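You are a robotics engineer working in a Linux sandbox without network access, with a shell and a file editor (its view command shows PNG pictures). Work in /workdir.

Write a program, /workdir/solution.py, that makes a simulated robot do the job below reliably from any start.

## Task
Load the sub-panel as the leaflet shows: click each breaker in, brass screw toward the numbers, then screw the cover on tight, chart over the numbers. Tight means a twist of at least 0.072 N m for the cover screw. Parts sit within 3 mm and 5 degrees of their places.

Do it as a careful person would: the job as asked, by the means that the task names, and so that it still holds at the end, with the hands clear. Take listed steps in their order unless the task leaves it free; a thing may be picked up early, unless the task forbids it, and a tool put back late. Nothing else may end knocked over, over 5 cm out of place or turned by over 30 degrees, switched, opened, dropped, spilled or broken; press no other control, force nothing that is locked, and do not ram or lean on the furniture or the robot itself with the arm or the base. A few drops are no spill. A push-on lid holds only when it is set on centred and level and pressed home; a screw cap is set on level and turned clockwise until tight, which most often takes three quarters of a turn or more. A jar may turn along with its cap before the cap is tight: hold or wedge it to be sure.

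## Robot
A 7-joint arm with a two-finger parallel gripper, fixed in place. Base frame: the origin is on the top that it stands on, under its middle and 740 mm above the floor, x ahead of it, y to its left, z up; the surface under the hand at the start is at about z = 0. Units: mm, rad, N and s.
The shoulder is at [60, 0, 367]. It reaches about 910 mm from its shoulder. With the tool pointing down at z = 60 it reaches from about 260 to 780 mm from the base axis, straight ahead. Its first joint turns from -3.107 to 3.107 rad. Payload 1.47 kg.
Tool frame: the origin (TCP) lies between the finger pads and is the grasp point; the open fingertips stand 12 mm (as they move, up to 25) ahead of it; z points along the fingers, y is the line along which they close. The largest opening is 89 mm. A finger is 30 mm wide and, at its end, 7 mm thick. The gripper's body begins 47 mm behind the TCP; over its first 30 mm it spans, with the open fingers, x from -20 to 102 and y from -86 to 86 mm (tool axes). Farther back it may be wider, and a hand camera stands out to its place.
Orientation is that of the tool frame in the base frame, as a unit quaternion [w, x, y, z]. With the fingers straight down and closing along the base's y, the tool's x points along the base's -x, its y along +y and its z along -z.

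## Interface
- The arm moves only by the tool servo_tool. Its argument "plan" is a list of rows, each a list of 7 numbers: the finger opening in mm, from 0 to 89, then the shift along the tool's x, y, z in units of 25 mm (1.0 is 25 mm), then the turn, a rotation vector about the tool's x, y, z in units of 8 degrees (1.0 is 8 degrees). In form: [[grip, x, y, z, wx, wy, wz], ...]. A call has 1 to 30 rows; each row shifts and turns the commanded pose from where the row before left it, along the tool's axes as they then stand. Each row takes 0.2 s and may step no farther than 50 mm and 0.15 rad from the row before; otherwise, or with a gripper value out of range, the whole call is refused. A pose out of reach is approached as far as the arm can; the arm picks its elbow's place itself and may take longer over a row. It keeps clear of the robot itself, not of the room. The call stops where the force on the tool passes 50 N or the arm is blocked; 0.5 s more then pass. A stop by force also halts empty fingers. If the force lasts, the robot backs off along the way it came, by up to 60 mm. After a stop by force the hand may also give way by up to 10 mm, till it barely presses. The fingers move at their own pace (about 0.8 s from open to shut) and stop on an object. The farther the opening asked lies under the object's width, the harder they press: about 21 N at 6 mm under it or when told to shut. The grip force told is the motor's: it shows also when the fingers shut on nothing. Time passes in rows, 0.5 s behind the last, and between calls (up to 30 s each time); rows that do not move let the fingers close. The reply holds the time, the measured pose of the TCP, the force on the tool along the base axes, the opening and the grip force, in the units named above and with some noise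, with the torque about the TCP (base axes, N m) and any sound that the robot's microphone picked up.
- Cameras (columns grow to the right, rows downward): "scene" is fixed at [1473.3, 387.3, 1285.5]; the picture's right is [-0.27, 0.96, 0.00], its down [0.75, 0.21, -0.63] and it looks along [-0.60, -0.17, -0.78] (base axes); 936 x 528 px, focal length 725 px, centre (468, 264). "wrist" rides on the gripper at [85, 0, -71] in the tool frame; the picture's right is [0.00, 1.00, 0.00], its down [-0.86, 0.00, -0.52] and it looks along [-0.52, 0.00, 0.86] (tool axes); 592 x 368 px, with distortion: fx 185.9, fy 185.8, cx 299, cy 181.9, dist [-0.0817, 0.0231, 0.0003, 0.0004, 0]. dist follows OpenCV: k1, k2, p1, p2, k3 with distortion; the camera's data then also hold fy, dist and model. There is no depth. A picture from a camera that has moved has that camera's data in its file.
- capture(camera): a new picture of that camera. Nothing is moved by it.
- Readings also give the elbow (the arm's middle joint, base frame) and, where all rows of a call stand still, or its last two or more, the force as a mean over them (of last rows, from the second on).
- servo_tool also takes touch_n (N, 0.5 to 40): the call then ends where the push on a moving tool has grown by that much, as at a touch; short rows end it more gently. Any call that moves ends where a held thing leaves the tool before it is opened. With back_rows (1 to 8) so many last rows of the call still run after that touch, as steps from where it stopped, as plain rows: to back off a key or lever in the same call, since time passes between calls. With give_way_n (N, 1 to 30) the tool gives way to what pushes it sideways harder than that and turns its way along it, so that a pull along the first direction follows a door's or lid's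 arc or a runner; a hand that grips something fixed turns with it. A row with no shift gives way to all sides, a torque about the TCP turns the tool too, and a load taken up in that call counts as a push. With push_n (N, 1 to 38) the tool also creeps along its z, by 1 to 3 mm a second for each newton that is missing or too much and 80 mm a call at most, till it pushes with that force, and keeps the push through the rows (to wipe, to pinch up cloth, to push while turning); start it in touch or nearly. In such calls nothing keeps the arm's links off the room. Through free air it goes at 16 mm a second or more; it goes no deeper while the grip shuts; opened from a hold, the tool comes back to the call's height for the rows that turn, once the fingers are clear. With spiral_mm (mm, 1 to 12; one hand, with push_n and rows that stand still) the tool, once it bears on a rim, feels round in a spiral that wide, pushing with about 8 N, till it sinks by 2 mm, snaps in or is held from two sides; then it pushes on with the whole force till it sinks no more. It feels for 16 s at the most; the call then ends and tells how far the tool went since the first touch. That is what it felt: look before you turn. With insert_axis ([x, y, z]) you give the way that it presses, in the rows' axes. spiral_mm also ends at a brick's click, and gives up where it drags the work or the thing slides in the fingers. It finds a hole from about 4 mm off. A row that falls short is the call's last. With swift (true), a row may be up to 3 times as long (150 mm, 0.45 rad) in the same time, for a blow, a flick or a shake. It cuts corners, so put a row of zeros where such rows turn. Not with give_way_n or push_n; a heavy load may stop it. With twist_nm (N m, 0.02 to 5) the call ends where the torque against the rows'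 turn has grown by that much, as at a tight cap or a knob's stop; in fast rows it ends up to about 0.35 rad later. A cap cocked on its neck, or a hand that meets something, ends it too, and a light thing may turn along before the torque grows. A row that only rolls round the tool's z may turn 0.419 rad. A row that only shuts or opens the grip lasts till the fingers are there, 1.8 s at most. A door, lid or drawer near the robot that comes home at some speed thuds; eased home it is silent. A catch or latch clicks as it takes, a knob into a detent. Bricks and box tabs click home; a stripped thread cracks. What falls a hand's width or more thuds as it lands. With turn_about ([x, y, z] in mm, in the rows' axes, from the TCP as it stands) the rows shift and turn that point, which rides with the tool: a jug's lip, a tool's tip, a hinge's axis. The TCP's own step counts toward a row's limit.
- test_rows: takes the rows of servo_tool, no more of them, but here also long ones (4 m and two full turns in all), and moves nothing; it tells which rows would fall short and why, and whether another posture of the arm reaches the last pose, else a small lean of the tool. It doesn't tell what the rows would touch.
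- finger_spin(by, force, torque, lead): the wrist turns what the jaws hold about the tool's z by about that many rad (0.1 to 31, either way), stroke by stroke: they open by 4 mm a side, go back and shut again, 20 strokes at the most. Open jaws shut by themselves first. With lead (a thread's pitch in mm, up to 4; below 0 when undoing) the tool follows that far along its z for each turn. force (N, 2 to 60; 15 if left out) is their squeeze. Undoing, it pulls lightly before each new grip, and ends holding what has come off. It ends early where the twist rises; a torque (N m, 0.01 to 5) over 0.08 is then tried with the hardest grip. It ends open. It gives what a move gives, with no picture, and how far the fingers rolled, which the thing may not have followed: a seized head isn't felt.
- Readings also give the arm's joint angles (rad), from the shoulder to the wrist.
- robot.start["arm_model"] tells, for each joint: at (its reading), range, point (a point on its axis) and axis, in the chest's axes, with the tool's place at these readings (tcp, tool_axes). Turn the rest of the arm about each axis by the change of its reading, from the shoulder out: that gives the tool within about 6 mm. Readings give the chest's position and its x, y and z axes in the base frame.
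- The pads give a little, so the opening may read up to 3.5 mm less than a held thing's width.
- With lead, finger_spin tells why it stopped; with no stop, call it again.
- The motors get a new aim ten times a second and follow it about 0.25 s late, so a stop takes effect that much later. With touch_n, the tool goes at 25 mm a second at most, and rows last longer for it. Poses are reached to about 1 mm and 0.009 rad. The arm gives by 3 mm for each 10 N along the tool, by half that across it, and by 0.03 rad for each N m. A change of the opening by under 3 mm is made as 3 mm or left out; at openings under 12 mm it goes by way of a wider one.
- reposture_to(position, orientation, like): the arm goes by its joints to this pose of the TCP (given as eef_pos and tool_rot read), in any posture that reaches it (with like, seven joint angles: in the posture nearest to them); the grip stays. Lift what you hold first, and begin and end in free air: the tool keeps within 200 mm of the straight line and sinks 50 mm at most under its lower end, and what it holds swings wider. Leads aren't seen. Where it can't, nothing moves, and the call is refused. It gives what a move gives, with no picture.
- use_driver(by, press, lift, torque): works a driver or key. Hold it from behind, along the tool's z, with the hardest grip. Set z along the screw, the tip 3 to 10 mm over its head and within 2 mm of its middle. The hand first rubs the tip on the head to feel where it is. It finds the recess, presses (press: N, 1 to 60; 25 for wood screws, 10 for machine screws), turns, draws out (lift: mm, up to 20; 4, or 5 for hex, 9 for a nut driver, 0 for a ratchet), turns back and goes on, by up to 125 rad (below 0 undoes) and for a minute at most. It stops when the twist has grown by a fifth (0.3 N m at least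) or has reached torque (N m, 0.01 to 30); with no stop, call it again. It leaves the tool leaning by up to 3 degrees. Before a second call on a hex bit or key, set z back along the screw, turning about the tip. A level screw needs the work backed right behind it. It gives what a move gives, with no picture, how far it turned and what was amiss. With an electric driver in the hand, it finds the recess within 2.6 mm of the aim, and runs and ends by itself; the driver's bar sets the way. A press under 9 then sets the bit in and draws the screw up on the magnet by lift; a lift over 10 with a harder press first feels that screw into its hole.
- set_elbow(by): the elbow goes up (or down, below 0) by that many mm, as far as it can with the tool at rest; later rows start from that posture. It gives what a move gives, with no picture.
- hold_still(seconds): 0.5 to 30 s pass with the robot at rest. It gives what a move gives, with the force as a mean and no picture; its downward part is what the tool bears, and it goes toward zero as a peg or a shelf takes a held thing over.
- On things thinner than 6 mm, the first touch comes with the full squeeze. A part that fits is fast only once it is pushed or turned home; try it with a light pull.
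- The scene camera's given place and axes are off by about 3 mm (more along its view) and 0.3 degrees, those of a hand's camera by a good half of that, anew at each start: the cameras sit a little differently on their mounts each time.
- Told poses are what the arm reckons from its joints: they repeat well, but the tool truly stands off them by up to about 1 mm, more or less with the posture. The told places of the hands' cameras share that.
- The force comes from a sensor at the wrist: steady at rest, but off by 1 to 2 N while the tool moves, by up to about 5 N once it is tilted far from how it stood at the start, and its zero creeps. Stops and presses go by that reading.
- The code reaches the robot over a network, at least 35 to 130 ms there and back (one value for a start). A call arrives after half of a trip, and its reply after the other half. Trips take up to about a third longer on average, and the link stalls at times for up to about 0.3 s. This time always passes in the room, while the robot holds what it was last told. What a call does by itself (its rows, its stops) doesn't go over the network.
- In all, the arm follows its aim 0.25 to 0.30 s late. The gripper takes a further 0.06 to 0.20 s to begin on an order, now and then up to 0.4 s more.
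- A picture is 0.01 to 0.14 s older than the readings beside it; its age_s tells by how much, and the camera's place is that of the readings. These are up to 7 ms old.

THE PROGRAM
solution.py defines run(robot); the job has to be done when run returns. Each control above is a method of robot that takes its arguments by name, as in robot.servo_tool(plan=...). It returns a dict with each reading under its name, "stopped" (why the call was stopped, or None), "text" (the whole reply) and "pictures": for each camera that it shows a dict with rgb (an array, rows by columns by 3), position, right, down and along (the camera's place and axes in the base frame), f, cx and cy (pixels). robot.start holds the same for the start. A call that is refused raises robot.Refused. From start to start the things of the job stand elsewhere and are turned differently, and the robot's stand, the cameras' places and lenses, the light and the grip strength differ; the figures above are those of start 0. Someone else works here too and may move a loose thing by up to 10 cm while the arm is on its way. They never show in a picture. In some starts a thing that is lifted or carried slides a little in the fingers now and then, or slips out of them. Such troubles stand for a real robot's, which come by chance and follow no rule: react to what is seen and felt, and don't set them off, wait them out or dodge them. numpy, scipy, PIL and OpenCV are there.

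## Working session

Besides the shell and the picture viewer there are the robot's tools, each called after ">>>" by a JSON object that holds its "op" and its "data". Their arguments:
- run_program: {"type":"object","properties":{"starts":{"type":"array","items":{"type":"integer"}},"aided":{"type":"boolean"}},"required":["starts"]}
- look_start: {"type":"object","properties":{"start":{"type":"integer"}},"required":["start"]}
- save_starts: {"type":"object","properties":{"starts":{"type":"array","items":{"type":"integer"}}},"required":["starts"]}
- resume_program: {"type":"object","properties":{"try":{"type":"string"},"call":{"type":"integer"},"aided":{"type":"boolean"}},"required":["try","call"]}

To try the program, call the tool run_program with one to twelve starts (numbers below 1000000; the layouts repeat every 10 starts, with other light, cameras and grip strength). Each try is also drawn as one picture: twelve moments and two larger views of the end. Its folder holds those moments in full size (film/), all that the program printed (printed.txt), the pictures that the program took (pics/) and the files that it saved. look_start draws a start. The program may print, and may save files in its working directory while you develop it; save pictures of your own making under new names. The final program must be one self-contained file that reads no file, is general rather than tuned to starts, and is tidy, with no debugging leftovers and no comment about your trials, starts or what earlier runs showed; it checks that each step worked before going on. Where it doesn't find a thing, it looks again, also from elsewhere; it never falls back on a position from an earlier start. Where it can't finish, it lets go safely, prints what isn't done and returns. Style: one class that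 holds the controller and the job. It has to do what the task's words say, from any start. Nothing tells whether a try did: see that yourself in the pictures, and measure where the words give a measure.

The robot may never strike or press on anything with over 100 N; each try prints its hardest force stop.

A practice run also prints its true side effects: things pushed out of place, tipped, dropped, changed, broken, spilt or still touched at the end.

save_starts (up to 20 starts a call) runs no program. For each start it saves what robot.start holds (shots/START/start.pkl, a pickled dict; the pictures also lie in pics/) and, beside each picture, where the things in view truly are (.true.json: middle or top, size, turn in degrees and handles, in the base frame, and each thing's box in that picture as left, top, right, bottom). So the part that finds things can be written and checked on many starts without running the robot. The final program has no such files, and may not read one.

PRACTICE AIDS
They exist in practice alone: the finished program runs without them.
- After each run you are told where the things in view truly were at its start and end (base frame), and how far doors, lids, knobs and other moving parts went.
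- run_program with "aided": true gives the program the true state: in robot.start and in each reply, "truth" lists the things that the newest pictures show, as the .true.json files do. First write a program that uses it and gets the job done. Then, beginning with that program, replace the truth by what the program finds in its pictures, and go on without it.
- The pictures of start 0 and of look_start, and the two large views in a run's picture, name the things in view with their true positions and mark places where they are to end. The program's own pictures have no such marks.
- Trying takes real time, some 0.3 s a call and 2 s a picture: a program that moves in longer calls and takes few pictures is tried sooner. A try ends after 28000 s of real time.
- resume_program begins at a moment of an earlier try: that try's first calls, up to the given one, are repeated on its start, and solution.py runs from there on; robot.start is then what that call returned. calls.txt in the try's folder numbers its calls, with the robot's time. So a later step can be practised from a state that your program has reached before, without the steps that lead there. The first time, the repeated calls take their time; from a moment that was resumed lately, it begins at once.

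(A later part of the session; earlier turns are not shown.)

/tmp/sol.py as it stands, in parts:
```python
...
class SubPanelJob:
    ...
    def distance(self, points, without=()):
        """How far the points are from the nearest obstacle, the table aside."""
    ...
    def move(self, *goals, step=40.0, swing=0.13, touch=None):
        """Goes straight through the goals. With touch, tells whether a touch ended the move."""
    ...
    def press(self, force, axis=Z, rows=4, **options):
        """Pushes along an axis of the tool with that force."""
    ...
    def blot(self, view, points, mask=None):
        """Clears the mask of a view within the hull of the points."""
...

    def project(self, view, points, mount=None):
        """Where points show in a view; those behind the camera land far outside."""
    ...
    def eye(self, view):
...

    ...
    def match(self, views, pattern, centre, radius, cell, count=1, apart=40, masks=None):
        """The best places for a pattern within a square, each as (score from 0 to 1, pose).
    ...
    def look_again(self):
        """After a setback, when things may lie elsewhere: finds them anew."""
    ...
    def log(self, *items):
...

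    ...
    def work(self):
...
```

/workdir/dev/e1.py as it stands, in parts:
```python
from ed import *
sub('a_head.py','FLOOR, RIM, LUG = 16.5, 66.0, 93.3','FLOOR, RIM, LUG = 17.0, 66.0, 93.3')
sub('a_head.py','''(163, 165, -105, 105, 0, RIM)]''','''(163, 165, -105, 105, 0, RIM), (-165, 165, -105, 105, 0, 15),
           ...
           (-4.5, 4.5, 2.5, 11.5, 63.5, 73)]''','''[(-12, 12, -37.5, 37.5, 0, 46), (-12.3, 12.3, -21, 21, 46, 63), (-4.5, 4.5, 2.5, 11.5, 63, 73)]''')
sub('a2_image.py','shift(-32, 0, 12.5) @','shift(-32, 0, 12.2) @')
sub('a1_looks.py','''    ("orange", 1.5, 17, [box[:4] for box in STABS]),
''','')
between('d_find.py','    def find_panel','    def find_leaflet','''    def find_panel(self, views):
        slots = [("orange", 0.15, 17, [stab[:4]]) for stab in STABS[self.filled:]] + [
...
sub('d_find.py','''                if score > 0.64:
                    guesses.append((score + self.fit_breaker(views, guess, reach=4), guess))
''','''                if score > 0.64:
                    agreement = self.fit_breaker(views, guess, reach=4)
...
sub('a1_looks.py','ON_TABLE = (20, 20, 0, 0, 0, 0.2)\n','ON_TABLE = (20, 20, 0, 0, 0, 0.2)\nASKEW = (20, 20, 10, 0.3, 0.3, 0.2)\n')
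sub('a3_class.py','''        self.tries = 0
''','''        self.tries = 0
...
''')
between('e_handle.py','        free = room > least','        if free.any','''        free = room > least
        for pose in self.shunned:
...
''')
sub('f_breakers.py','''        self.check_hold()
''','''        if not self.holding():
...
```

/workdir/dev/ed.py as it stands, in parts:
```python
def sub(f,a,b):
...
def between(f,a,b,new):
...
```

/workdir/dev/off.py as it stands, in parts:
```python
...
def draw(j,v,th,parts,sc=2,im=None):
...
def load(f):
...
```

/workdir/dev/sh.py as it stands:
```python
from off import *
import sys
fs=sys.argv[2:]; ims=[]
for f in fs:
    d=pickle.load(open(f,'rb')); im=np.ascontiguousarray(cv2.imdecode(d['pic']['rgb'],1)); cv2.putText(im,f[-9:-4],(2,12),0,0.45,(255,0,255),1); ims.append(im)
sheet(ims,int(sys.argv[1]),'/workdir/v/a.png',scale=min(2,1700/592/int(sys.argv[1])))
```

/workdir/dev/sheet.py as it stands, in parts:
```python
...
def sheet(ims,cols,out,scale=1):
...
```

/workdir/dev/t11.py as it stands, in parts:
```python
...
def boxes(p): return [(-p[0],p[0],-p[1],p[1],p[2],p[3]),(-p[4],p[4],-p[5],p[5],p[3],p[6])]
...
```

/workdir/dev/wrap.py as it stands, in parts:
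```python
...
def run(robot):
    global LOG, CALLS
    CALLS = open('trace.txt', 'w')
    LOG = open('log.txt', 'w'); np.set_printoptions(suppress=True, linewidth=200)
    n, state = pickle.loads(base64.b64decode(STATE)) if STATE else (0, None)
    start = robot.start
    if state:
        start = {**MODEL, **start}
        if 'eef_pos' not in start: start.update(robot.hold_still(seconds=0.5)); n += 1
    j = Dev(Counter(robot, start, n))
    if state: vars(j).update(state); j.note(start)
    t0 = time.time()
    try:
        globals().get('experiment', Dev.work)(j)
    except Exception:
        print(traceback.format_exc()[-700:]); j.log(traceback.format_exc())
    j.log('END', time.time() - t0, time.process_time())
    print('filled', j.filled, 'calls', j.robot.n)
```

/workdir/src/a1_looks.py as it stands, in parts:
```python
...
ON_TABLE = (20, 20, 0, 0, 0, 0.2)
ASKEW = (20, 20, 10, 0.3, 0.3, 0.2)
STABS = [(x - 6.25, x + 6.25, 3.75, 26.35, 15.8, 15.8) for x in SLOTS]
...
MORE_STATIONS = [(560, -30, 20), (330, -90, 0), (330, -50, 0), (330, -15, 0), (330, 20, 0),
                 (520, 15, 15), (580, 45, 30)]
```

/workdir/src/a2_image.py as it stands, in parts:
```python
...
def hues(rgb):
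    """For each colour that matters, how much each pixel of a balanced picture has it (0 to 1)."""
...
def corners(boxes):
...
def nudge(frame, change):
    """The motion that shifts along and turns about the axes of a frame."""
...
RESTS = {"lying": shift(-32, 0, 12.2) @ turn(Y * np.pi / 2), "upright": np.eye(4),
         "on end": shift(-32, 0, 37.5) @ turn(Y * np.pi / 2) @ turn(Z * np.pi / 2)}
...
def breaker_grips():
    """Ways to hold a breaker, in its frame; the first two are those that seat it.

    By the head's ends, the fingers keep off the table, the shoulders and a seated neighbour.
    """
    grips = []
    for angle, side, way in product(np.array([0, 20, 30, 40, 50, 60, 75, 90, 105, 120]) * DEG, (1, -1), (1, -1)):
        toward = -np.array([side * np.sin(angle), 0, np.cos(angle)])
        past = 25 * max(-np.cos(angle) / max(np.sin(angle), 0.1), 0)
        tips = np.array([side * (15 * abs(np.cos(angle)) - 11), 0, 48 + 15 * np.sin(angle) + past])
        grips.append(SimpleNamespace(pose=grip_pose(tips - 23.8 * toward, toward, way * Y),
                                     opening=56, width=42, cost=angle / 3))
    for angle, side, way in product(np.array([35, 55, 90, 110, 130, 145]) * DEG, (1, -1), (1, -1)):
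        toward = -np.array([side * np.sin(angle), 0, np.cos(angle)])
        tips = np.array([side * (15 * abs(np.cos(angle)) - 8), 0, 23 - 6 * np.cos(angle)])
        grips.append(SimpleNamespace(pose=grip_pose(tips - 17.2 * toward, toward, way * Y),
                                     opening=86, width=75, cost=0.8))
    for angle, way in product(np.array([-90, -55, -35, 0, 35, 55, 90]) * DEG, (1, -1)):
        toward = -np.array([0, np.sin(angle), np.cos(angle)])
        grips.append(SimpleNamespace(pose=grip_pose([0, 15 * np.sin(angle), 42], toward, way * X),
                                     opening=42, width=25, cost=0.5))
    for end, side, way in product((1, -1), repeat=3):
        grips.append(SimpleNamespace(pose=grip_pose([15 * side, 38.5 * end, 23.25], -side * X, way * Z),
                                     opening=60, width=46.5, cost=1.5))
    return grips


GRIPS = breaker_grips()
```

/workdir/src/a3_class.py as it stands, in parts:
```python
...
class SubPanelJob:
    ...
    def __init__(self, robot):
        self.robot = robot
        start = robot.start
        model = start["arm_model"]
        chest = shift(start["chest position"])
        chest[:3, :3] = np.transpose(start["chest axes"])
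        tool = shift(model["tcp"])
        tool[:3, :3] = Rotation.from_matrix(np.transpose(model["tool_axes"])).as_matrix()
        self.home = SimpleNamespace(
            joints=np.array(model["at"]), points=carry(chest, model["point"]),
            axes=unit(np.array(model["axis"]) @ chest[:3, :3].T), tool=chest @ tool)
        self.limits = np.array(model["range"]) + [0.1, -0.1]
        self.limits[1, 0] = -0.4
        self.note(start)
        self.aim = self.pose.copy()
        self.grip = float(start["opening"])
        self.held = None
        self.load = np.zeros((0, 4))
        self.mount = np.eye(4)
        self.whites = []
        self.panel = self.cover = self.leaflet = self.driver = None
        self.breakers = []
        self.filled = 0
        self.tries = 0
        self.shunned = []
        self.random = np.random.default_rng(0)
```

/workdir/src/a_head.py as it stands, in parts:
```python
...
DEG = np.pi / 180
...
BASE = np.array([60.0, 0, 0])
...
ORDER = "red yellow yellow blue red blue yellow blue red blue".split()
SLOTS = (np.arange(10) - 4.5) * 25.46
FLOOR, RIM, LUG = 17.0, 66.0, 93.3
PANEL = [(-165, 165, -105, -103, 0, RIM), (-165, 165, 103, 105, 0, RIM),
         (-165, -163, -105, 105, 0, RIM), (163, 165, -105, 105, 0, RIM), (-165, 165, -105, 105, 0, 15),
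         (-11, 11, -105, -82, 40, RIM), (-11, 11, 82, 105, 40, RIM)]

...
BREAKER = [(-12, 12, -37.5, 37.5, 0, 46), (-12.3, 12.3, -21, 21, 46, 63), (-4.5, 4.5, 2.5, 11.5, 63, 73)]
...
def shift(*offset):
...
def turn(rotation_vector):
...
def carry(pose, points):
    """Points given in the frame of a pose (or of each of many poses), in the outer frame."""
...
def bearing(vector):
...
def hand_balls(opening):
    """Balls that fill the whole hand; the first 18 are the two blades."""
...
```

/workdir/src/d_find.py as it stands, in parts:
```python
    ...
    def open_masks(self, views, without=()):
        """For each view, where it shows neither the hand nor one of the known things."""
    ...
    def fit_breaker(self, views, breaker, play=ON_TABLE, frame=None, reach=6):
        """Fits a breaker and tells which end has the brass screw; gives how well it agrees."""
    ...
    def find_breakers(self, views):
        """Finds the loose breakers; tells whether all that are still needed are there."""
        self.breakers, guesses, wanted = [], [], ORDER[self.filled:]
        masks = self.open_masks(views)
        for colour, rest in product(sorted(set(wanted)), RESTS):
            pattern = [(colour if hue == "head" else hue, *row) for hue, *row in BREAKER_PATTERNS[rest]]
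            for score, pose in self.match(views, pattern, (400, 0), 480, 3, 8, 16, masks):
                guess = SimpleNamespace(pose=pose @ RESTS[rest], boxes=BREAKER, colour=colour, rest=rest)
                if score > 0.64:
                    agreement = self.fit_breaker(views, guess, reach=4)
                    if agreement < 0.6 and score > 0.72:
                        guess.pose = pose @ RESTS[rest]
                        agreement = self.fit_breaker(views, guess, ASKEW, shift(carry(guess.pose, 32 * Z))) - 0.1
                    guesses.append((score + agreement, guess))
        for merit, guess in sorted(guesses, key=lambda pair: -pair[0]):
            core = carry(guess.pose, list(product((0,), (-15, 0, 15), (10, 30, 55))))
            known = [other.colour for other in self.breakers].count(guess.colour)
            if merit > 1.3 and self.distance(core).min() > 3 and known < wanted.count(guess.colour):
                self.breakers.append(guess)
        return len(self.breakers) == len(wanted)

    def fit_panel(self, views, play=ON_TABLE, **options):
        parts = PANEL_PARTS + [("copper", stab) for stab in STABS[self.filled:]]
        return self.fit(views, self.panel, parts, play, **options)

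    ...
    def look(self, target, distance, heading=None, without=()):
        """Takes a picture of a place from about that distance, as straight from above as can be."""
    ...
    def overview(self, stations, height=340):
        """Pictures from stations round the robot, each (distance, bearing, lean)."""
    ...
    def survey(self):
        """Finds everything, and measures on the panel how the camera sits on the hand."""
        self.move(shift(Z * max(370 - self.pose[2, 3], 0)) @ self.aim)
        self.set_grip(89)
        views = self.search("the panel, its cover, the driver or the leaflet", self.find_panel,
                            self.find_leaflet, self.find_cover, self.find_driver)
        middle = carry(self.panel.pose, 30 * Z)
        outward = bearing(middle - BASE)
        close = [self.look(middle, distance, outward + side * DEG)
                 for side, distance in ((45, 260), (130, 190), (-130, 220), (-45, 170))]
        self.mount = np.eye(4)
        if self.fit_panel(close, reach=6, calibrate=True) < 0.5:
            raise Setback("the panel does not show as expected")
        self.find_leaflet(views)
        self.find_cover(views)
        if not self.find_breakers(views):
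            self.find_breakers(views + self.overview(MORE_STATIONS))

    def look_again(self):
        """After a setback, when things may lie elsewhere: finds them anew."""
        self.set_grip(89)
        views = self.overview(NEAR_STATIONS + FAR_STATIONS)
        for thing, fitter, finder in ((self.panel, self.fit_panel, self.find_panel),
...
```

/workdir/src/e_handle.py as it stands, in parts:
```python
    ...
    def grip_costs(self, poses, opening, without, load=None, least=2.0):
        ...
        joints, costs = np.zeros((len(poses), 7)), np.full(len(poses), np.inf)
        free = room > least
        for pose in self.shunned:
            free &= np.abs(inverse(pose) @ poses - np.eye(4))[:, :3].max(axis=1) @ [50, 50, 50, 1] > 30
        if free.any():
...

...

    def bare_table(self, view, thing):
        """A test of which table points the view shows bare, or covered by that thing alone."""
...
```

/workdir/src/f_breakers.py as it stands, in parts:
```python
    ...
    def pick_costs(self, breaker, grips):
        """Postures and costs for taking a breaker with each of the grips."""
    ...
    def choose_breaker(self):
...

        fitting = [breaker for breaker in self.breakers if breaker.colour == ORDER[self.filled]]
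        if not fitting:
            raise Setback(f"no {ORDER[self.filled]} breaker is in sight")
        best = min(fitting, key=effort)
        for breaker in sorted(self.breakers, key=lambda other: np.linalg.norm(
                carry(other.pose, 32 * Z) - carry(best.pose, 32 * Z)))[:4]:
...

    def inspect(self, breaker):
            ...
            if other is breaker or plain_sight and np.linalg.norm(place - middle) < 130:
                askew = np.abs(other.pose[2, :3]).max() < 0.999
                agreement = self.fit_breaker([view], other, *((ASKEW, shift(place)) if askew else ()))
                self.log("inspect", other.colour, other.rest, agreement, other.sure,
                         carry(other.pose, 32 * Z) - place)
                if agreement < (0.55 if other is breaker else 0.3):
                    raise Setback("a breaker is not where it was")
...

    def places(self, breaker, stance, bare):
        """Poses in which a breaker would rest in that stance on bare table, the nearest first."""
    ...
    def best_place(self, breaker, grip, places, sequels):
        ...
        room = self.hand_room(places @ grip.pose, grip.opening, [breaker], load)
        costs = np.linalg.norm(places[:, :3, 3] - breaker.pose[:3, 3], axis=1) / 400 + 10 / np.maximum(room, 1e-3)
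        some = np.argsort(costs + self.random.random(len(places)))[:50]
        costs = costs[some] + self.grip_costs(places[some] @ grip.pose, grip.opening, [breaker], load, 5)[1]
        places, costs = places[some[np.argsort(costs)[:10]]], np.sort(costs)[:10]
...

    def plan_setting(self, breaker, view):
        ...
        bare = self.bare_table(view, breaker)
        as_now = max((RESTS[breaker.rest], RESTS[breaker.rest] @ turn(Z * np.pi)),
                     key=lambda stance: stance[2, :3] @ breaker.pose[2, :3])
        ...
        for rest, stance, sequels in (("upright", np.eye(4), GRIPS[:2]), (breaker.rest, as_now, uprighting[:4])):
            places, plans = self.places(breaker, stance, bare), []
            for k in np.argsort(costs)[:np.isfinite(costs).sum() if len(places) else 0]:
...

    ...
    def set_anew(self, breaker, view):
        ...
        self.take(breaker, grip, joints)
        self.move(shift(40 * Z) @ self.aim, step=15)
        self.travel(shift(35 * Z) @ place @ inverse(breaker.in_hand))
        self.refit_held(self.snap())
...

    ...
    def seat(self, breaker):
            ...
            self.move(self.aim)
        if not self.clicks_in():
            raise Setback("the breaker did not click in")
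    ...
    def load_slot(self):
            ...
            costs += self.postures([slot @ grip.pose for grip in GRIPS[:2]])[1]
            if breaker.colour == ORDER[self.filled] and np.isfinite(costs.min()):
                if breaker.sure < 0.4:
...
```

View /workdir/v/a.png

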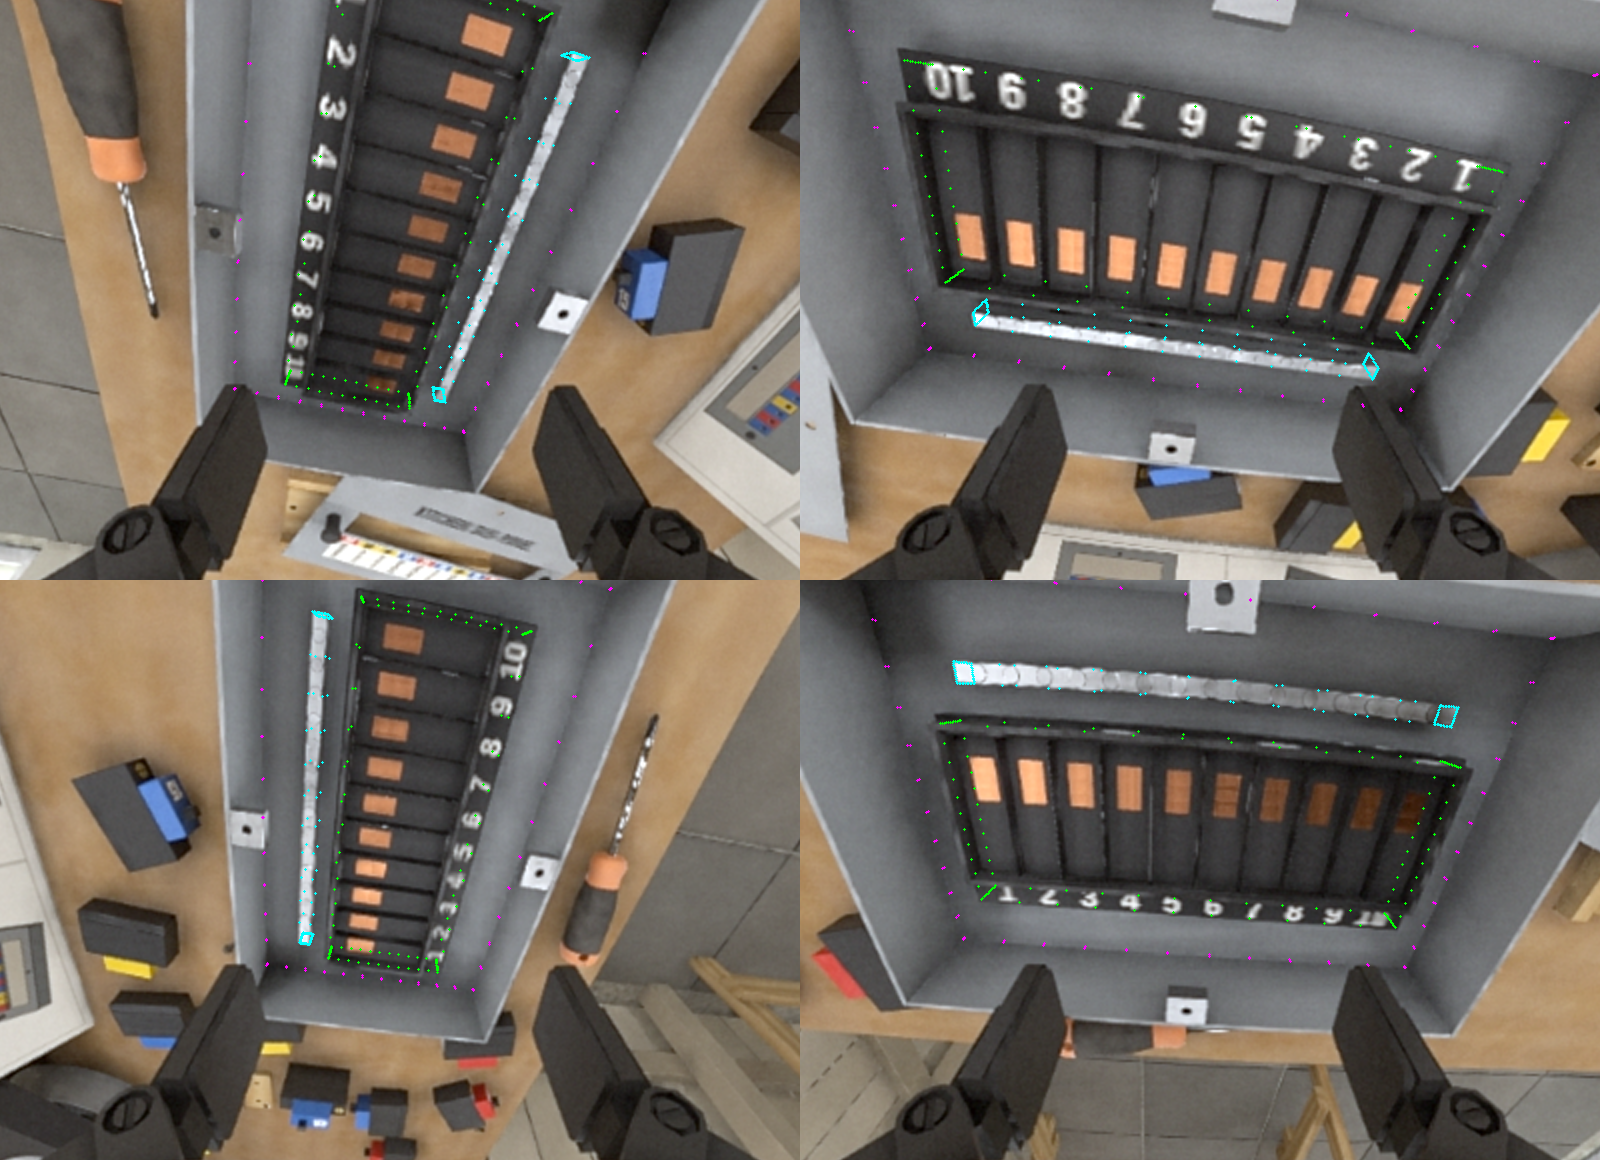

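```bash
cd /workdir/dev; cat > e2.py <<'E'
from ed import *
sub('a_head.py','''(-165, 165, -105, 105, 0, 15),
         (-11, 11, -105, -82, 40, RIM), (-11, 11, 82, 105, 40, RIM)]''','''
         (-11, 11, -105, -82, 50, RIM), (-11, 11, 82, 105, 50, RIM),
         (-165, 165, -105, 105, 0, 2), (-133, 133, -62, 70, 0, 15),
         (-133, 133, -43, -39, 0, 24), (-133, 133, 39, 43, 0, 24)]'''.replace('\n','\n',1))
sub('a_head.py','0, RIM), \n','0, RIM),\n')
sub('d_find.py','''                    agreement = self.fit_breaker(views, guess, reach=4)
                    if agreement < 0.6 and score > 0.72:
                        guess.pose = pose @ RESTS[rest]
                        agreement = self.fit_breaker(views, guess, ASKEW, shift(carry(guess.pose, 32 * Z))) - 0.1
                    guesses.append((score + agreement, guess))
''','''                    guesses.append((score + self.fit_breaker(views, guess, reach=4), guess))
''')
sub('a1_looks.py','ASKEW = (20, 20, 10, 0.3, 0.3, 0.2)','ASKEW = (3, 3, 3, 0.06, 0.06, 0.06)')
sub('d_find.py','''    def fit_panel(''','''    def likeness(self, views, gains, pose):
        """How much of a breaker's outline in that pose the views show in its colours."""
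        total = 0.0
        for view, gain in zip(views, gains):
            pixels = np.int32(8 * self.project(view, carry(pose, corners(BREAKER)))).reshape(3, 8, 2)
            canvas = np.zeros(view.free.shape, np.uint8)
            for part in (0, 1, 2)[::1 if (self.eye(view) - pose[:3, 3]) @ pose[:3, 2] > 46 else -1]:
                cv2.fillConvexPoly(canvas, cv2.convexHull(pixels[part]), 1 + part % 2, shift=3)
            x, y, width, height = cv2.boundingRect(canvas)
            total += np.choose(canvas[y:y + height, x:x + width], gain[:, y:y + height, x:x + width]).sum()
        return total

    def fit_stray(self, views, colour, head):
        """A breaker in any pose, found by trial round the place of its head; None if none fits."""
        gains = [np.array([0 * view.free, 0.5 * view.hues["black"] - 0.3 - view.hues[colour] - view.hues["wood"],
                           3 * view.hues[colour] - 1.5]) * view.free for view in views]
        core = list(product((-9, 9), (-34, 0, 34), (3, 23, 43))) + list(product((-9, 9), (-18, 18), (60,)))

        def ranked(poses):
            points = carry(np.array(poses), core)
            sunk = ((self.distance(points) < 0.5) | (points[..., 2] < 0)).sum(axis=1)
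            return sorted(((self.likeness(views, gains, pose) * 0.85 ** count, pose)
                           for pose, count in zip(poses, sunk)), key=lambda pair: -pair[0])

        starts = [shift(head) @ turn(spin) @ shift(-54 * Z)
                  for spin in Rotation.random(500, random_state=0).as_rotvec()]
        family = ranked(starts)[:24]
        for size in np.geomspace(1, 0.08, 24):
            family = sorted([max(pair, ranked([nudge(pair[1] @ shift(54 * Z), change) @ pair[1] for change in
                                               self.random.normal(0, size, (9, 6)) * [6, 6, 6, 0.3, 0.3, 0.3]])[0],
                                 key=lambda pair: pair[0]) for pair in family],
                            key=lambda pair: -pair[0])[:max(len(family) - 1, 4)]
        stray = SimpleNamespace(pose=family[0][1], boxes=BREAKER, colour=colour, rest="askew")
        agreement = self.fit_breaker(views, stray, ASKEW, shift(carry(stray.pose, 32 * Z)), 3)
        self.log("stray", colour, family[0][0], agreement, stray.pose[:3])
        return stray if agreement > 0.35 else None

    def stray_head(self, views, colour, centre, radius):
        """How plainly the views show a head that belongs to no known breaker, and where."""
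        masks = self.open_masks(views, [self.panel])
        for (view, mask), slot in product(zip(views, masks), range(self.filled)):
            if ORDER[slot] == colour:
                self.blot(view, carry(self.panel.pose @ shift(SLOTS[slot], 0, FLOOR), corners(BREAKER[1])), mask)
        found = [(*self.match(views, [(colour, 1, height, [(-9, 9, -9, 9)])], centre, radius, 3, masks=masks)[0], height)
                 for height in range(15, 100, 14)]
        score, pose, height = max(found, key=lambda row: row[0])
        return score, carry(pose, height * Z)

    def find_strays(self, views):
        """Finds breakers that have fallen askew or into the panel."""
        for colour in sorted(set(ORDER[self.filled:])):
            if [other.colour for other in self.breakers].count(colour) < ORDER[self.filled:].count(colour):
                score, head = self.stray_head(views, colour, (400, 0), 480)
                self.log("stray head", colour, score, head)
                if score > 0.55:
                    close = [self.look(head, 210, bearing(head - BASE) + side * DEG) for side in (-110, 0, 110)]
                    stray = self.fit_stray(close, colour, self.stray_head(close, colour, head, 40)[1])
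                    self.breakers += [stray] if stray else []
        return len(self.breakers) == len(ORDER) - self.filled

    def fit_panel(''')
sub('d_find.py','''        if not self.find_breakers(views):
            self.find_breakers(views + self.overview(MORE_STATIONS))
        self.log(''','''        if not (self.find_breakers(views) or self.find_strays(views)):
            views += self.overview(MORE_STATIONS)
            if not self.find_breakers(views):
                self.find_strays(views)
        self.log(''')
sub('f_breakers.py','''        self.aim = self.pose.copy()
        self.move(self.aim)
        self.breakers =''','''        self.press(2)
        self.breakers =''')
sub('f_breakers.py','''            self.aim = self.pose.copy()
            self.move(self.aim)
            if self.move(shift(5''','''            self.press(2)
            if self.move(shift(5''')
sub('f_breakers.py','''            self.aim = self.pose.copy()
            self.move(self.aim)
        if not self.clicks''','''        if not self.clicks''')
sub('f_breakers.py','''                askew = np.abs(other.pose[2, :3]).max() < 0.999
                agreement = self.fit_breaker([view], other, *((ASKEW, shift(place)) if askew else ()))
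''','''                askew = other.rest == "askew"
                agreement = self.fit_breaker([view], fresh if askew else other, *((ASKEW, shift(place), 3) if askew else ()))
''')
sub('f_breakers.py','''(0.55 if other is breaker else 0.3)''','''(0.55 if other is breaker and not askew else 0.25)''')
sub('f_breakers.py','''        best = min(fitting, key=effort)
''','''        askew = [breaker for breaker in self.breakers if breaker.rest == "askew"]
        best = min(askew or fitting, key=effort)
''')
sub('f_breakers.py','''        fitting = [breaker for breaker in self.breakers if breaker.colour == ORDER[self.filled]]
''','''        fitting = [breaker for breaker in self.breakers if breaker.colour == ORDER[self.filled]]
''')
between('f_breakers.py','        as_now = max','            places, plans','''        rest = breaker.rest if breaker.rest in RESTS else "lying"
        as_now = max((RESTS[rest], RESTS[rest] @ turn(Z * np.pi)),
                     key=lambda stance: stance[2, :3] @ breaker.pose[2, :3])
        uprighting = [grip for grip in GRIPS if grip.pose[2, 2] < -0.6 and (as_now @ grip.pose)[2, 2] < -0.6]
        for rest, stance, sequels in (("upright", np.eye(4), GRIPS[:2]), (rest, as_now, uprighting[:4])):
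''')
sub('f_breakers.py','''            if breaker.colour == ORDER[self.filled] and np.isfinite(costs.min()):''','''            if breaker.colour == ORDER[self.filled] and breaker.rest == "upright" and np.isfinite(costs.min()):''')
sub('f_breakers.py','''        costs = np.linalg.norm(places[:, :3, 3] - breaker.pose[:3, 3], axis=1) / 400 + 10 / np.maximum(room, 1e-3)
''','''        costs = np.linalg.norm(places[:, :3, 3] - breaker.pose[:3, 3], axis=1) / 400 + 10 / np.maximum(room, 1e-3)
        costs += [max(50 - self.inland(place), 0) / 20 for place in carry(places, 32 * Z)]
''')
sub('e_handle.py','''    def bare_table''','''    def inland(self, point):
        """How far a point lies within the part of the table that things were found on."""
        return cv2.pointPolygonTest(self.table, (float(point[0]), float(point[1])), True)

    def bare_table''')
sub('d_find.py','''            self.find_breakers(views + self.overview(MORE_STATIONS))

''','''            self.find_breakers(views + self.overview(MORE_STATIONS))
        feet = [carry(thing.pose, corners(thing.boxes[0]))
                for thing in (self.panel, self.leaflet, self.driver, *self.breakers)]
        self.table = cv2.convexHull(np.float32(np.vstack([*feet, [[100, -100, 0], [100, 100, 0]]])[:, :2]))

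''')
sub('a3_class.py','self.panel = self.cover = self.leaflet = self.driver = None','self.panel = self.cover = self.leaflet = self.driver = self.table = None')
sub('f_breakers.py','''        self.move(shift(40 * Z) @ self.aim, step=15)
''','''        self.move(shift((100 if breaker.rest == "askew" else 40) * Z) @ self.aim, step=15)
''')
sub('e_handle.py','''        free = room > least
''','''        free = (room > least) & (carry(poses, hand_balls(opening - 13)[:18, :3])[..., 2].min(axis=1) > 2.5)
''')
sub('a2_image.py','np.array([-90, -55, -35, 0, 35, 55, 90]) * DEG','np.array([-145, -120, -90, -55, -35, 0, 35, 55, 90, 120, 145, 180]) * DEG')
sub('a2_image.py','[0, 15 * np.sin(angle), 42]','[0, 15 * np.sin(angle), 42 if abs(angle) < 1.6 else 10]')
E
python3 e2.py; cat > t14.py <<'E'
from off import *
R='/workdir/runs/021_start38/'
fs=sorted(glob.glob(R+'v*.pkl')); print([f[-8:-4] for f in fs[:30]])
L=[load(f) for f in fs if 64<int(f[-8:-4])<=84]; j=L[-1][0]; V=[v for _,v in L]
j.panel.boxes=PANEL
print(j.find_breakers(V),len(j.breakers)); t0=time.time()
for c in ('red','yellow','blue'): print(c,j.stray_head(V,c,(400,0),480),time.time()-t0)
sc,h=j.stray_head(V,'red',(400,0),480)
close=V[2:6]
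b=j.fit_stray(close,'red',h); print(time.time()-t0,carry(b.pose,36.5*Z),[t for t in L[3][0].truth if 'twenty' in t['name']][0])
ims=[]
for v in close:
    im=draw(j,v,b,[("black", BREAKER[0]), (b.colour, BREAKER[1])],sc=4); p=np.int32(j.project(v,h)*4); ims.append(im[max(p[1]-200,0):p[1]+200,max(p[0]-200,0):p[0]+200])
sheet(ims,4,'/workdir/v/a.png')
j.breakers.append(b); q,c=j.pick_costs(b,GRIPS); print([(k,GRIPS[k].width,c[k].round(1)) for k in np.argsort(c)[:8]])
E
python3 t14.py
```

```text
['0006', '0009', '0012', '0015', '0018', '0021', '0024', '0027', '0030', '0033', '0037', '0047', '0055', '0069', '0072', '0075', '0078', '0081', '0084', '0087', '0090', '0093', '0097', '0108', '0118', '0128', '0144', '0147', '0150', '0153']
False 9
red (0.9986181855201721, array([520., 228.,  71.])) 0.6801671981811523
yellow (0.520470142364502, array([ 349., -222.,   29.])) 1.3668739795684814
blue (0.5039609670639038, array([ 520., -243.,   43.])) 1.9969112873077393
0 stray red 1533.19 0.49 [[  0.33   0.68  -0.65 547.91]
 [ -0.49   0.71   0.5  199.16]
 [  0.8    0.15   0.58  29.58]]
4.646191358566284 [524.25 217.35  50.61] {'name': 'twenty amp breaker', 'centre': [526.0, 217.0, 51.0], 'size': [25.0, 75.0, 73.0], 'yaw': -59.0, 'tilt': 56, 'foot_top_z': [14.0, 88.0]}
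[(np.int64(44), 75, np.float64(2.2)), (np.int64(45), 75, np.float64(2.4)), (np.int64(49), 75, np.float64(2.9)), (np.int64(40), 75, np.float64(3.0)), (np.int64(41), 75, np.float64(3.3)), (np.int64(48), 75, np.float64(3.8)), (np.int64(52), 75, np.float64(3.8)), (np.int64(0), 42, np.float64(inf))]
```

View /workdir/v/a.png

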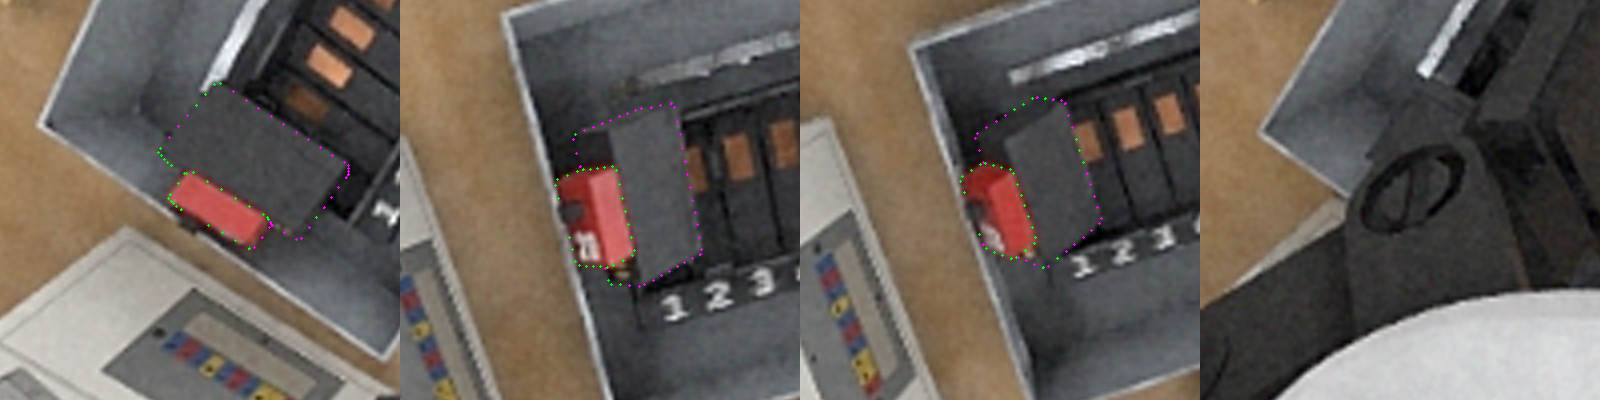

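```bash
cd /workdir/dev; cat > x1.py <<'E'
def experiment(j):
    j.robot.n=64; j.aim=j.pose.copy(); j.panel.boxes=PANEL
    feet = [carry(t.pose, corners(t.boxes[0])) for t in (j.panel, j.leaflet, j.driver, *j.breakers)]
    j.table = cv2.convexHull(np.float32(np.vstack([*feet, [[100, -100, 0], [100, 100, 0]]])[:, :2]))
    j.look_again(); j.work()
E
python3 - <<'E'
s=open('wrap.py').read()
s=s.replace("print(traceback.format_exc()[-700:])","print(traceback.format_exc()[-200:])")
open('wrap.py','w').write(s)
E
python3 build.py ../runs/021_start38/ck_33.pkl x1.py
```

```text
(no output)
```

>>> {"op": "resume_program", "data": {"try": "021_start38", "call": 64, "aided": true}}

```text
start 38: the program ran to its end; ended at 1076 s after 623 calls; force stops 0; side effects: subpanel breaker1 on the floor; picture: runs/022_start38/film.png
truly, at the start (base frame, mm): grey sub-panel middle [614.0, 119.0, 33.0], turned -44.0 degrees; sub-panel cover middle [817.0, 369.0, 28.0], turned -69.0 degrees; twenty amp breaker middle [360.0, -431.0, 12.0], turned 105.0 degrees; ground fault breaker middle [576.0, -258.0, 12.0], turned -72.0 degrees; ground fault breaker middle [343.0, -240.0, 12.0], turned -86.0 degrees; fifteen amp breaker middle [292.0, -51.0, 37.0], turned 24.0 degrees; twenty amp breaker middle [447.0, -358.0, 12.0], turned 43.0 degrees; fifteen amp breaker middle [511.0, -253.0, 12.0], turned 107.0 degrees; ground fault breaker middle [248.0, -330.0, 12.0], turned -123.0 degrees; fifteen amp breaker middle [425.0, -138.0, 12.0], turned 16.0 degrees; twenty amp breaker middle [568.0, -82.0, 12.0], turned -42.0 degrees; fifteen amp breaker middle [474.0, 6.0, 12.0], turned 76.0 degrees; cover screw middle [345.0, 104.0, 4.0], turned -150.0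 degrees; cover screw middle [532.0, -163.0, 3.0], turned 178.0 degrees; leaflet middle [291.0, 239.0, 133.0], turned 49.0 degrees; cross screwdriver middle [700.0, -100.0, 15.0], turned 41.0 degrees
truly, at the end (base frame, mm): grey sub-panel middle [615.0, 118.0, 33.0], turned -44.0 degrees; sub-panel cover middle [817.0, 369.0, 28.0], turned -69.0 degrees; twenty amp breaker middle [532.0, 198.0, 53.0], turned -44.0 degrees; ground fault breaker middle [998.0, -1286.0, -728.0], turned 175.0 degrees; ground fault breaker middle [550.0, 180.0, 53.0], turned -44.0 degrees; fifteen amp breaker middle [587.0, 145.0, 53.0], turned -44.0 degrees; twenty amp breaker middle [605.0, 127.0, 53.0], turned -44.0 degrees; fifteen amp breaker middle [511.0, -254.0, 12.0], turned 116.0 degrees; ground fault breaker middle [569.0, 162.0, 53.0], turned -44.0 degrees; fifteen amp breaker middle [624.0, 110.0, 53.0], turned -44.0 degrees; twenty amp breaker middle [568.0, -82.0, 12.0], turned -42.0 degrees; fifteen amp breaker middle [423.0, 27.0, 12.0], turned 81.0 degrees; cover screw middle [345.0, 103.0, 3.0], turned -96.0 degrees; leaflet middle [291.0, 239.0, 133.0], turned 49.0 degrees; cross screwdriver middle [700.0, -100.0, 15.0], turned 41.0 degrees
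ne 1224, in load_slot
    view = self.inspect(breaker)
  File "solution.py", line 1097, in inspect
    raise Setback("a breaker is not where it was")
<run_path>.Setback: a breaker is not where it was

filled 6 calls 683
```

```bash
cd /workdir/runs/022_start38; grep -v "inspect.* \(0\.[6-9][0-9]*\|1\.0\) [0-9.]* \[\| panel \|again\| touch" log.txt | cut -c1-150 | head -90
```

```text
84 t123 stray head red 1.0 [520. 231.  71.]
93 t147 stray red 3957.36 0.32 [[  0.44   0.51  -0.74 556.18]
 [  0.23   0.73   0.64 189.31]
 [  0.87  -0.46   0.21  51.88]]
103 t161 stray head red 1.0 [520. 231.  71.]
112 t186 stray red 4222.84 0.41 [[  0.2    0.66  -0.72 552.43]
 [ -0.53   0.69   0.49 199.34]
 [  0.83   0.28   0.49  36.86]]
112 t186 breakers 10 of 10
112 t186 CHECKPOINT 112 filled 0
115 t190 inspect red askew 0.41 1.47 [0. 0. 0.]
115 t190 set upright 35.0 75 [349.41  75.08]
131 t216 held 0.39 [-0.1  -0.13  0.44] [-0.26  0.02  0.13]
152 t242 held 0.85 [-0.04 -0.69  0.63] [-0.4   0.8  -0.01]
159 t254 push [-1.02  0.93  1.05] [-11.3  -2.7  26.2] snap
162 t258 CHECKPOINT 162 filled 1
166 t264 set upright 50.0 42 [ 343.11 -343.96]
180 t290 held 0.96 [0.29 0.64 1.56] [ 0.33 -0.   -0.32]
203 t321 held 0.49 [-1.21 -0.07  2.07] [-0.03  1.04 -0.01]
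212 t335 push [0.15 1.16 0.1 ] [-12.5  -2.6  26.4] snap
215 t339 CHECKPOINT 215 filled 2
219 t344 set upright 60.0 42 [ 326.3  -373.03]
230 t361 held 1.0 [ 0.   -0.    0.54] [0.   1.07 0.01]
244 t379 SETBACK the arm was stopped: stopped in row 4: the held thing left the tool; the commanded pose is now the measured one
265 t404 breakers 8 of 8
278 t433 held 0.77 [-1.43 -0.17  2.08] [-0.14  0.98 -0.01]
284 t444 push [ 0.58 -0.6   0.51] [-14.2  -3.3  27. ] snap
287 t449 CHECKPOINT 287 filled 3
299 t468 held 0.83 [-0.96 -0.34  2.17] [-0.17  0.91  0.05]
308 t481 push [ 0.5  -0.51  0.61] [-14.9  -2.   26.7] snap
311 t485 CHECKPOINT 311 filled 4
315 t489 set upright 50.0 42 [ 389.79 -375.28]
328 t507 held 0.88 [-0.18  0.03 -0.26] [ 0.02 -0.08 -0.05]
346 t534 held 0.84 [-0.94 -0.72  1.71] [-0.45  0.84  0.02]
355 t547 push [ 1.12 -1.17  0.5 ] [-15.   -1.6  26.8] snap
358 t551 CHECKPOINT 358 filled 5
361 t555 set upright 50.0 42 [ 387.63 -256.98]
377 t578 held 1.0 [-0.18  0.03 -0.2 ] [ 0.02  0.33 -0.04]
394 t604 held 0.9 [-1.3  -0.55  2.04] [-0.3   1.01  0.1 ]
403 t617 push [ 0.82 -0.35  0.97] [-19.   -2.1  27.8] snap
406 t621 CHECKPOINT 406 filled 6
409 t624 set lying 90.0 46.5 [ 432.5  -368.44]
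419 t636 held 0.97 [-0.57 -0.27 -0.16] [-0.04 -0.05  0.88]
427 t646 set upright 40.0 42 [ 356.41 -380.49]
441 t667 SETBACK the arm was stopped: the held thing left the tool; the commanded pose is now the measured one
461 t688 stray head yellow 0.68 [550. 156.  57.]
470 t709 stray yellow 3760.63 0.32 [[  0.18  -0.71   0.68 516.17]
 [  0.25   0.7    0.67 127.61]
 [ -0.95   0.05   0.3   78.13]]
479 t722 stray head yellow 0.7 [550. 156.  57.]
488 t745 stray yellow 2786.48 0.3 [[ -0.09  -0.69   0.72 510.91]
 [  0.13   0.71   0.69 127.29]
 [ -0.99   0.15   0.03  87.62]]
488 t745 breakers 3 of 4
488 t745 SETBACK no yellow breaker is in sight
509 t768 stray head yellow 0.69 [553. 156.  57.]
518 t790 stray yellow 2523.61 0.2 [[  0.04   0.58   0.81 508.07]
 [ -0.47  -0.71   0.53 133.98]
 [  0.88  -0.4    0.25  76.17]]
527 t804 stray head yellow 0.7 [550. 156.  57.]
536 t826 stray yellow 1352.83 0.12 [[  0.81   0.36   0.46 515.08]
 [ -0.11  -0.68   0.73 112.09]
 [  0.57  -0.64  -0.51  96.55]]
536 t826 breakers 3 of 4
536 t826 SETBACK no yellow breaker is in sight
557 t848 stray head yellow 0.65 [538. 168.  57.]
566 t869 stray yellow 3156.93 0.23 [[  0.23   0.63   0.74 505.04]
 [ -0.07  -0.75   0.66 124.86]
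 [  0.97  -0.2   -0.13 102.84]]
575 t882 stray head yellow 0.67 [538. 168.  57.]
584 t906 stray yellow 887.33 0.24 [[  0.39  -0.76   0.51 522.2 ]
 [ -0.48   0.3    0.82 105.35]
 [ -0.78  -0.57  -0.25  69.06]]
584 t906 breakers 3 of 4
584 t906 SETBACK no yellow breaker is in sight
605 t930 stray head yellow 0.69 [553. 156.  57.]
614 t952 stray yellow 2604.61 0.25 [[ -0.07   0.62   0.78 508.7 ]
 [ -0.43  -0.73   0.54 134.31]
 [  0.9   -0.3    0.31  71.4 ]]
623 t965 stray head yellow 0.7 [553. 156.  57.]
632 t987 stray yellow 2773.41 0.25 [[ -0.42  -0.72   0.54 513.13]
 [ -0.33   0.68   0.65 120.01]
 [ -0.84   0.1   -0.53 111.74]]
632 t987 breakers 3 of 4
632 t987 SETBACK no yellow breaker is in sight
653 t1013 stray head yellow 0.65 [556. 153.  85.]
662 t1035 stray yellow 1930.64 0.32 [[  0.05  -0.66   0.75 511.81]
 [  0.42   0.7    0.58 133.1 ]
 [ -0.91   0.29   0.31  81.5 ]]
671 t1048 stray head yellow 0.66 [556. 153.  85.]
```

```bash
cd /workdir/runs/022_start38; grep "^4\(1[0-9]\|2[89]\|3[0-9]\|4[0-2]\) " trace.txt | cut -c1-210; grep "^24[0-5] " trace.txt | cut -c1-210;  cd ../../dev; python3 sh.py 2 ../runs/022_start38/v0427.pkl ../runs/022_start38/v0409.pkl ../runs/022_start38/v0087.pkl ../runs/022_start38/v0090.pkl
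```

```text
410 servo_tool {'plan': (1, [0.0, 0.0, 0.0], 60.0)} t=625.5 eef_pos=[576.5, -205.6, 106.5] ft_force=[-0.4, 0.1, 0.3] torque=[0.01, -0.05, 0.03] opening=60.4
411 reposture_to {} t=627.0 eef_pos=[615.8, -257.1, 72.1] ft_force=[-0.9, 0.4, -0.1] torque=[-0.06, -0.11, 0.02] opening=60.4
412 servo_tool {'plan': (4, [0.0, -0.0, 45.0], 60.0), 'touch_n': 5} t=629.4 eef_pos=[616.1, -256.4, 27.2] ft_force=[-0.5, -0.1, 0.1] torque=[0.02, -0.09, 0.03] opening=60.4
413 servo_tool {'plan': (1, [0.0, 0.0, 0.0], 60.0)} t=630.1 eef_pos=[616.0, -256.4, 27.4] ft_force=[-0.5, 0.1, 0.1] torque=[-0.01, -0.09, 0.03] opening=60.4
414 servo_tool {'plan': (1, [0.0, 0.0, 0.0], 0.0)} t=631.8 eef_pos=[616.1, -256.5, 27.6] ft_force=[-0.6, -0.1, 0.2] torque=[0.03, -0.08, 0.03] opening=46.8
415 servo_tool {'plan': (3, [0.0, 0.0, -40.0], 0.0)} t=633.0 eef_pos=[615.8, -256.3, 67.1] ft_force=[-0.1, 0.3, -0.9] torque=[-0.04, -0.06, 0.02] opening=46.8
416 reposture_to {} t=634.4 eef_pos=[454.5, -327.6, 102.3] ft_force=[-0.5, 0.5, -1.3] torque=[-0.06, -0.12, 0.02] opening=46.8
417 servo_tool {'plan': (1, [0.0, 0.0, 40.0], 0.0)} t=635.3 eef_pos=[454.7, -328.6, 62.7] ft_force=[-0.6, 0.1, -1.0] torque=[0.0, -0.14, 0.02] opening=46.8
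418 hold_still {'seconds': 0.5} t=636.3 eef_pos=[454.7, -328.7, 62.8] ft_force=[-0.6, 0.2, -1.0] torque=[-0.01, -0.13, 0.02] opening=46.8
419 capture {'camera': 'wrist'}
428 servo_tool {'plan': (1, [0.0, 0.0, 0.0], 56.0)} t=648.0 eef_pos=[444.4, -292.8, 106.6] ft_force=[-0.3, 0.1, 0.4] torque=[0.01, -0.05, 0.04] opening=56.4
429 servo_tool {'plan': (1, [13.7, 0.0, -37.6], 56.0)} t=648.8 eef_pos=[444.6, -292.2, 146.3] ft_force=[-0.7, -0.1, -0.1] torque=[0.0, -0.1, 0.05] opening=56.4
430 reposture_to {} t=651.0 eef_pos=[468.8, -229.0, 91.6] ft_force=[-0.3, 0.2, 0.6] torque=[0.05, 0.03, -0.02] opening=56.4
431 reposture_to {} t=652.4 eef_pos=[378.0, -273.0, 136.8] ft_force=[-0.5, 0.1, 0.7] torque=[0.12, 0.01, 0.0] opening=56.4
432 servo_tool {'plan': (2, [-61.3, 0.0, 51.4], 56.0)} t=653.4 eef_pos=[377.5, -273.0, 56.9] ft_force=[-0.7, 0.2, 0.7] torque=[0.12, 0.0, 0.02] opening=56.4
433 servo_tool {'plan': (4, [0.0, 0.0, 45.0], 56.0), 'touch_n': 5} t=655.8 eef_pos=[394.6, -303.0, 28.2] ft_force=[-0.5, -0.2, 0.5] torque=[0.13, 0.01, 0.01] opening=56.4
434 servo_tool {'plan': (1, [0.0, 0.0, 0.0], 56.0)} t=656.5 eef_pos=[394.8, -303.2, 28.3] ft_force=[-0.5, -0.2, 0.5] torque=[0.13, 0.0, 0.02] opening=56.4
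435 servo_tool {'plan': (1, [-0.7, -0.1, -0.4], 56.0)} t=657.3 eef_pos=[394.5, -301.8, 27.2] ft_force=[-0.3, -0.1, 0.5] torque=[0.13, 0.02, -0.01] opening=56.4
436 servo_tool {'plan': (1, [1.0, 0.4, -0.1], 56.0)} t=658.1 eef_pos=[394.9, -302.9, 28.4] ft_force=[-0.6, -0.2, 0.5] torque=[0.13, 0.0, 0.03] opening=56.4
437 servo_tool {'plan': (1, [0.0, 0.0, 0.0], 0.0)} t=659.9 eef_pos=[394.8, -303.1, 28.8] ft_force=[-0.6, 0.2, 0.6] torque=[0.09, 0.01, -0.02] opening=42.0
438 servo_tool {'plan': (3, [30.6, -0.0, -25.7], 0.0)} t=661.1 eef_pos=[393.7, -302.3, 68.2] ft_force=[-0.9, -0.1, -0.8] torque=[0.15, -0.02, 0.04] opening=42.0
439 servo_tool {'plan': (2, [61.3, -0.0, -51.4], 0.0)} t=662.1 eef_pos=[394.2, -302.6, 148.1] ft_force=[-0.2, -0.2, -0.7] torque=[0.16, 0.05, -0.01] opening=42.0
440 reposture_to {} t=665.1 eef_pos=[343.6, -380.7, 114.4] ft_force=[-0.7, 0.1, -1.0] torque=[0.01, -0.08, -0.01] opening=42.0
441 reposture_to {} t=666.9 eef_pos=[342.2, -388.7, 190.8] ft_force=[-0.6, 0.2, -0.2] torque=[0.04, -0.09, -0.04] opening=4.4 stopped=the held thing left the tool; the commanded pose is now the measured one
442 hold_still {'seconds': 0.5} t=668.0 eef_pos=[342.2, -388.7, 190.8] ft_force=[-0.6, 0.2, -0.1] torque=[0.03, -0.07, -0.03] opening=0.0 heard=thud
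240 reposture_to {} t=372.8 eef_pos=[324.6, -377.6, 116.6] ft_force=[-0.2, 0.5, -0.4] torque=[-0.07, -0.05, 0.03] opening=56.4
241 servo_tool {'plan': (4, [0.0, 0.0, 45.0], 56.0), 'touch_n': 5} t=375.1 eef_pos=[325.4, -377.9, 71.7] ft_force=[-0.4, 0.1, -0.5] torque=[-0.02, -0.06, 0.03] opening=56.4
242 servo_tool {'plan': (1, [0.0, 0.0, 0.0], 56.0)} t=375.9 eef_pos=[325.3, -377.8, 71.9] ft_force=[-0.2, 0.2, -0.4] torque=[-0.04, -0.04, 0.03] opening=56.4
243 servo_tool {'plan': (1, [0.0, 0.0, 0.0], 0.0)} t=377.6 eef_pos=[325.3, -377.8, 72.0] ft_force=[-0.3, 0.3, -0.5] torque=[-0.04, -0.04, 0.03] opening=42.0
244 servo_tool {'plan': (4, [0.0, 0.0, -50.0], 0.0)} t=378.9 eef_pos=[324.5, -377.1, 121.5] ft_force=[-0.4, 0.4, -0.8] torque=[-0.04, -0.05, 0.03] opening=12.4 stopped=stopped in row 4: the held thing left the 
245 hold_still {'seconds': 0.5} t=379.9 eef_pos=[324.6, -377.2, 121.5] ft_force=[-0.3, 0.5, -0.8] torque=[-0.06, -0.05, 0.03] opening=0.0
```

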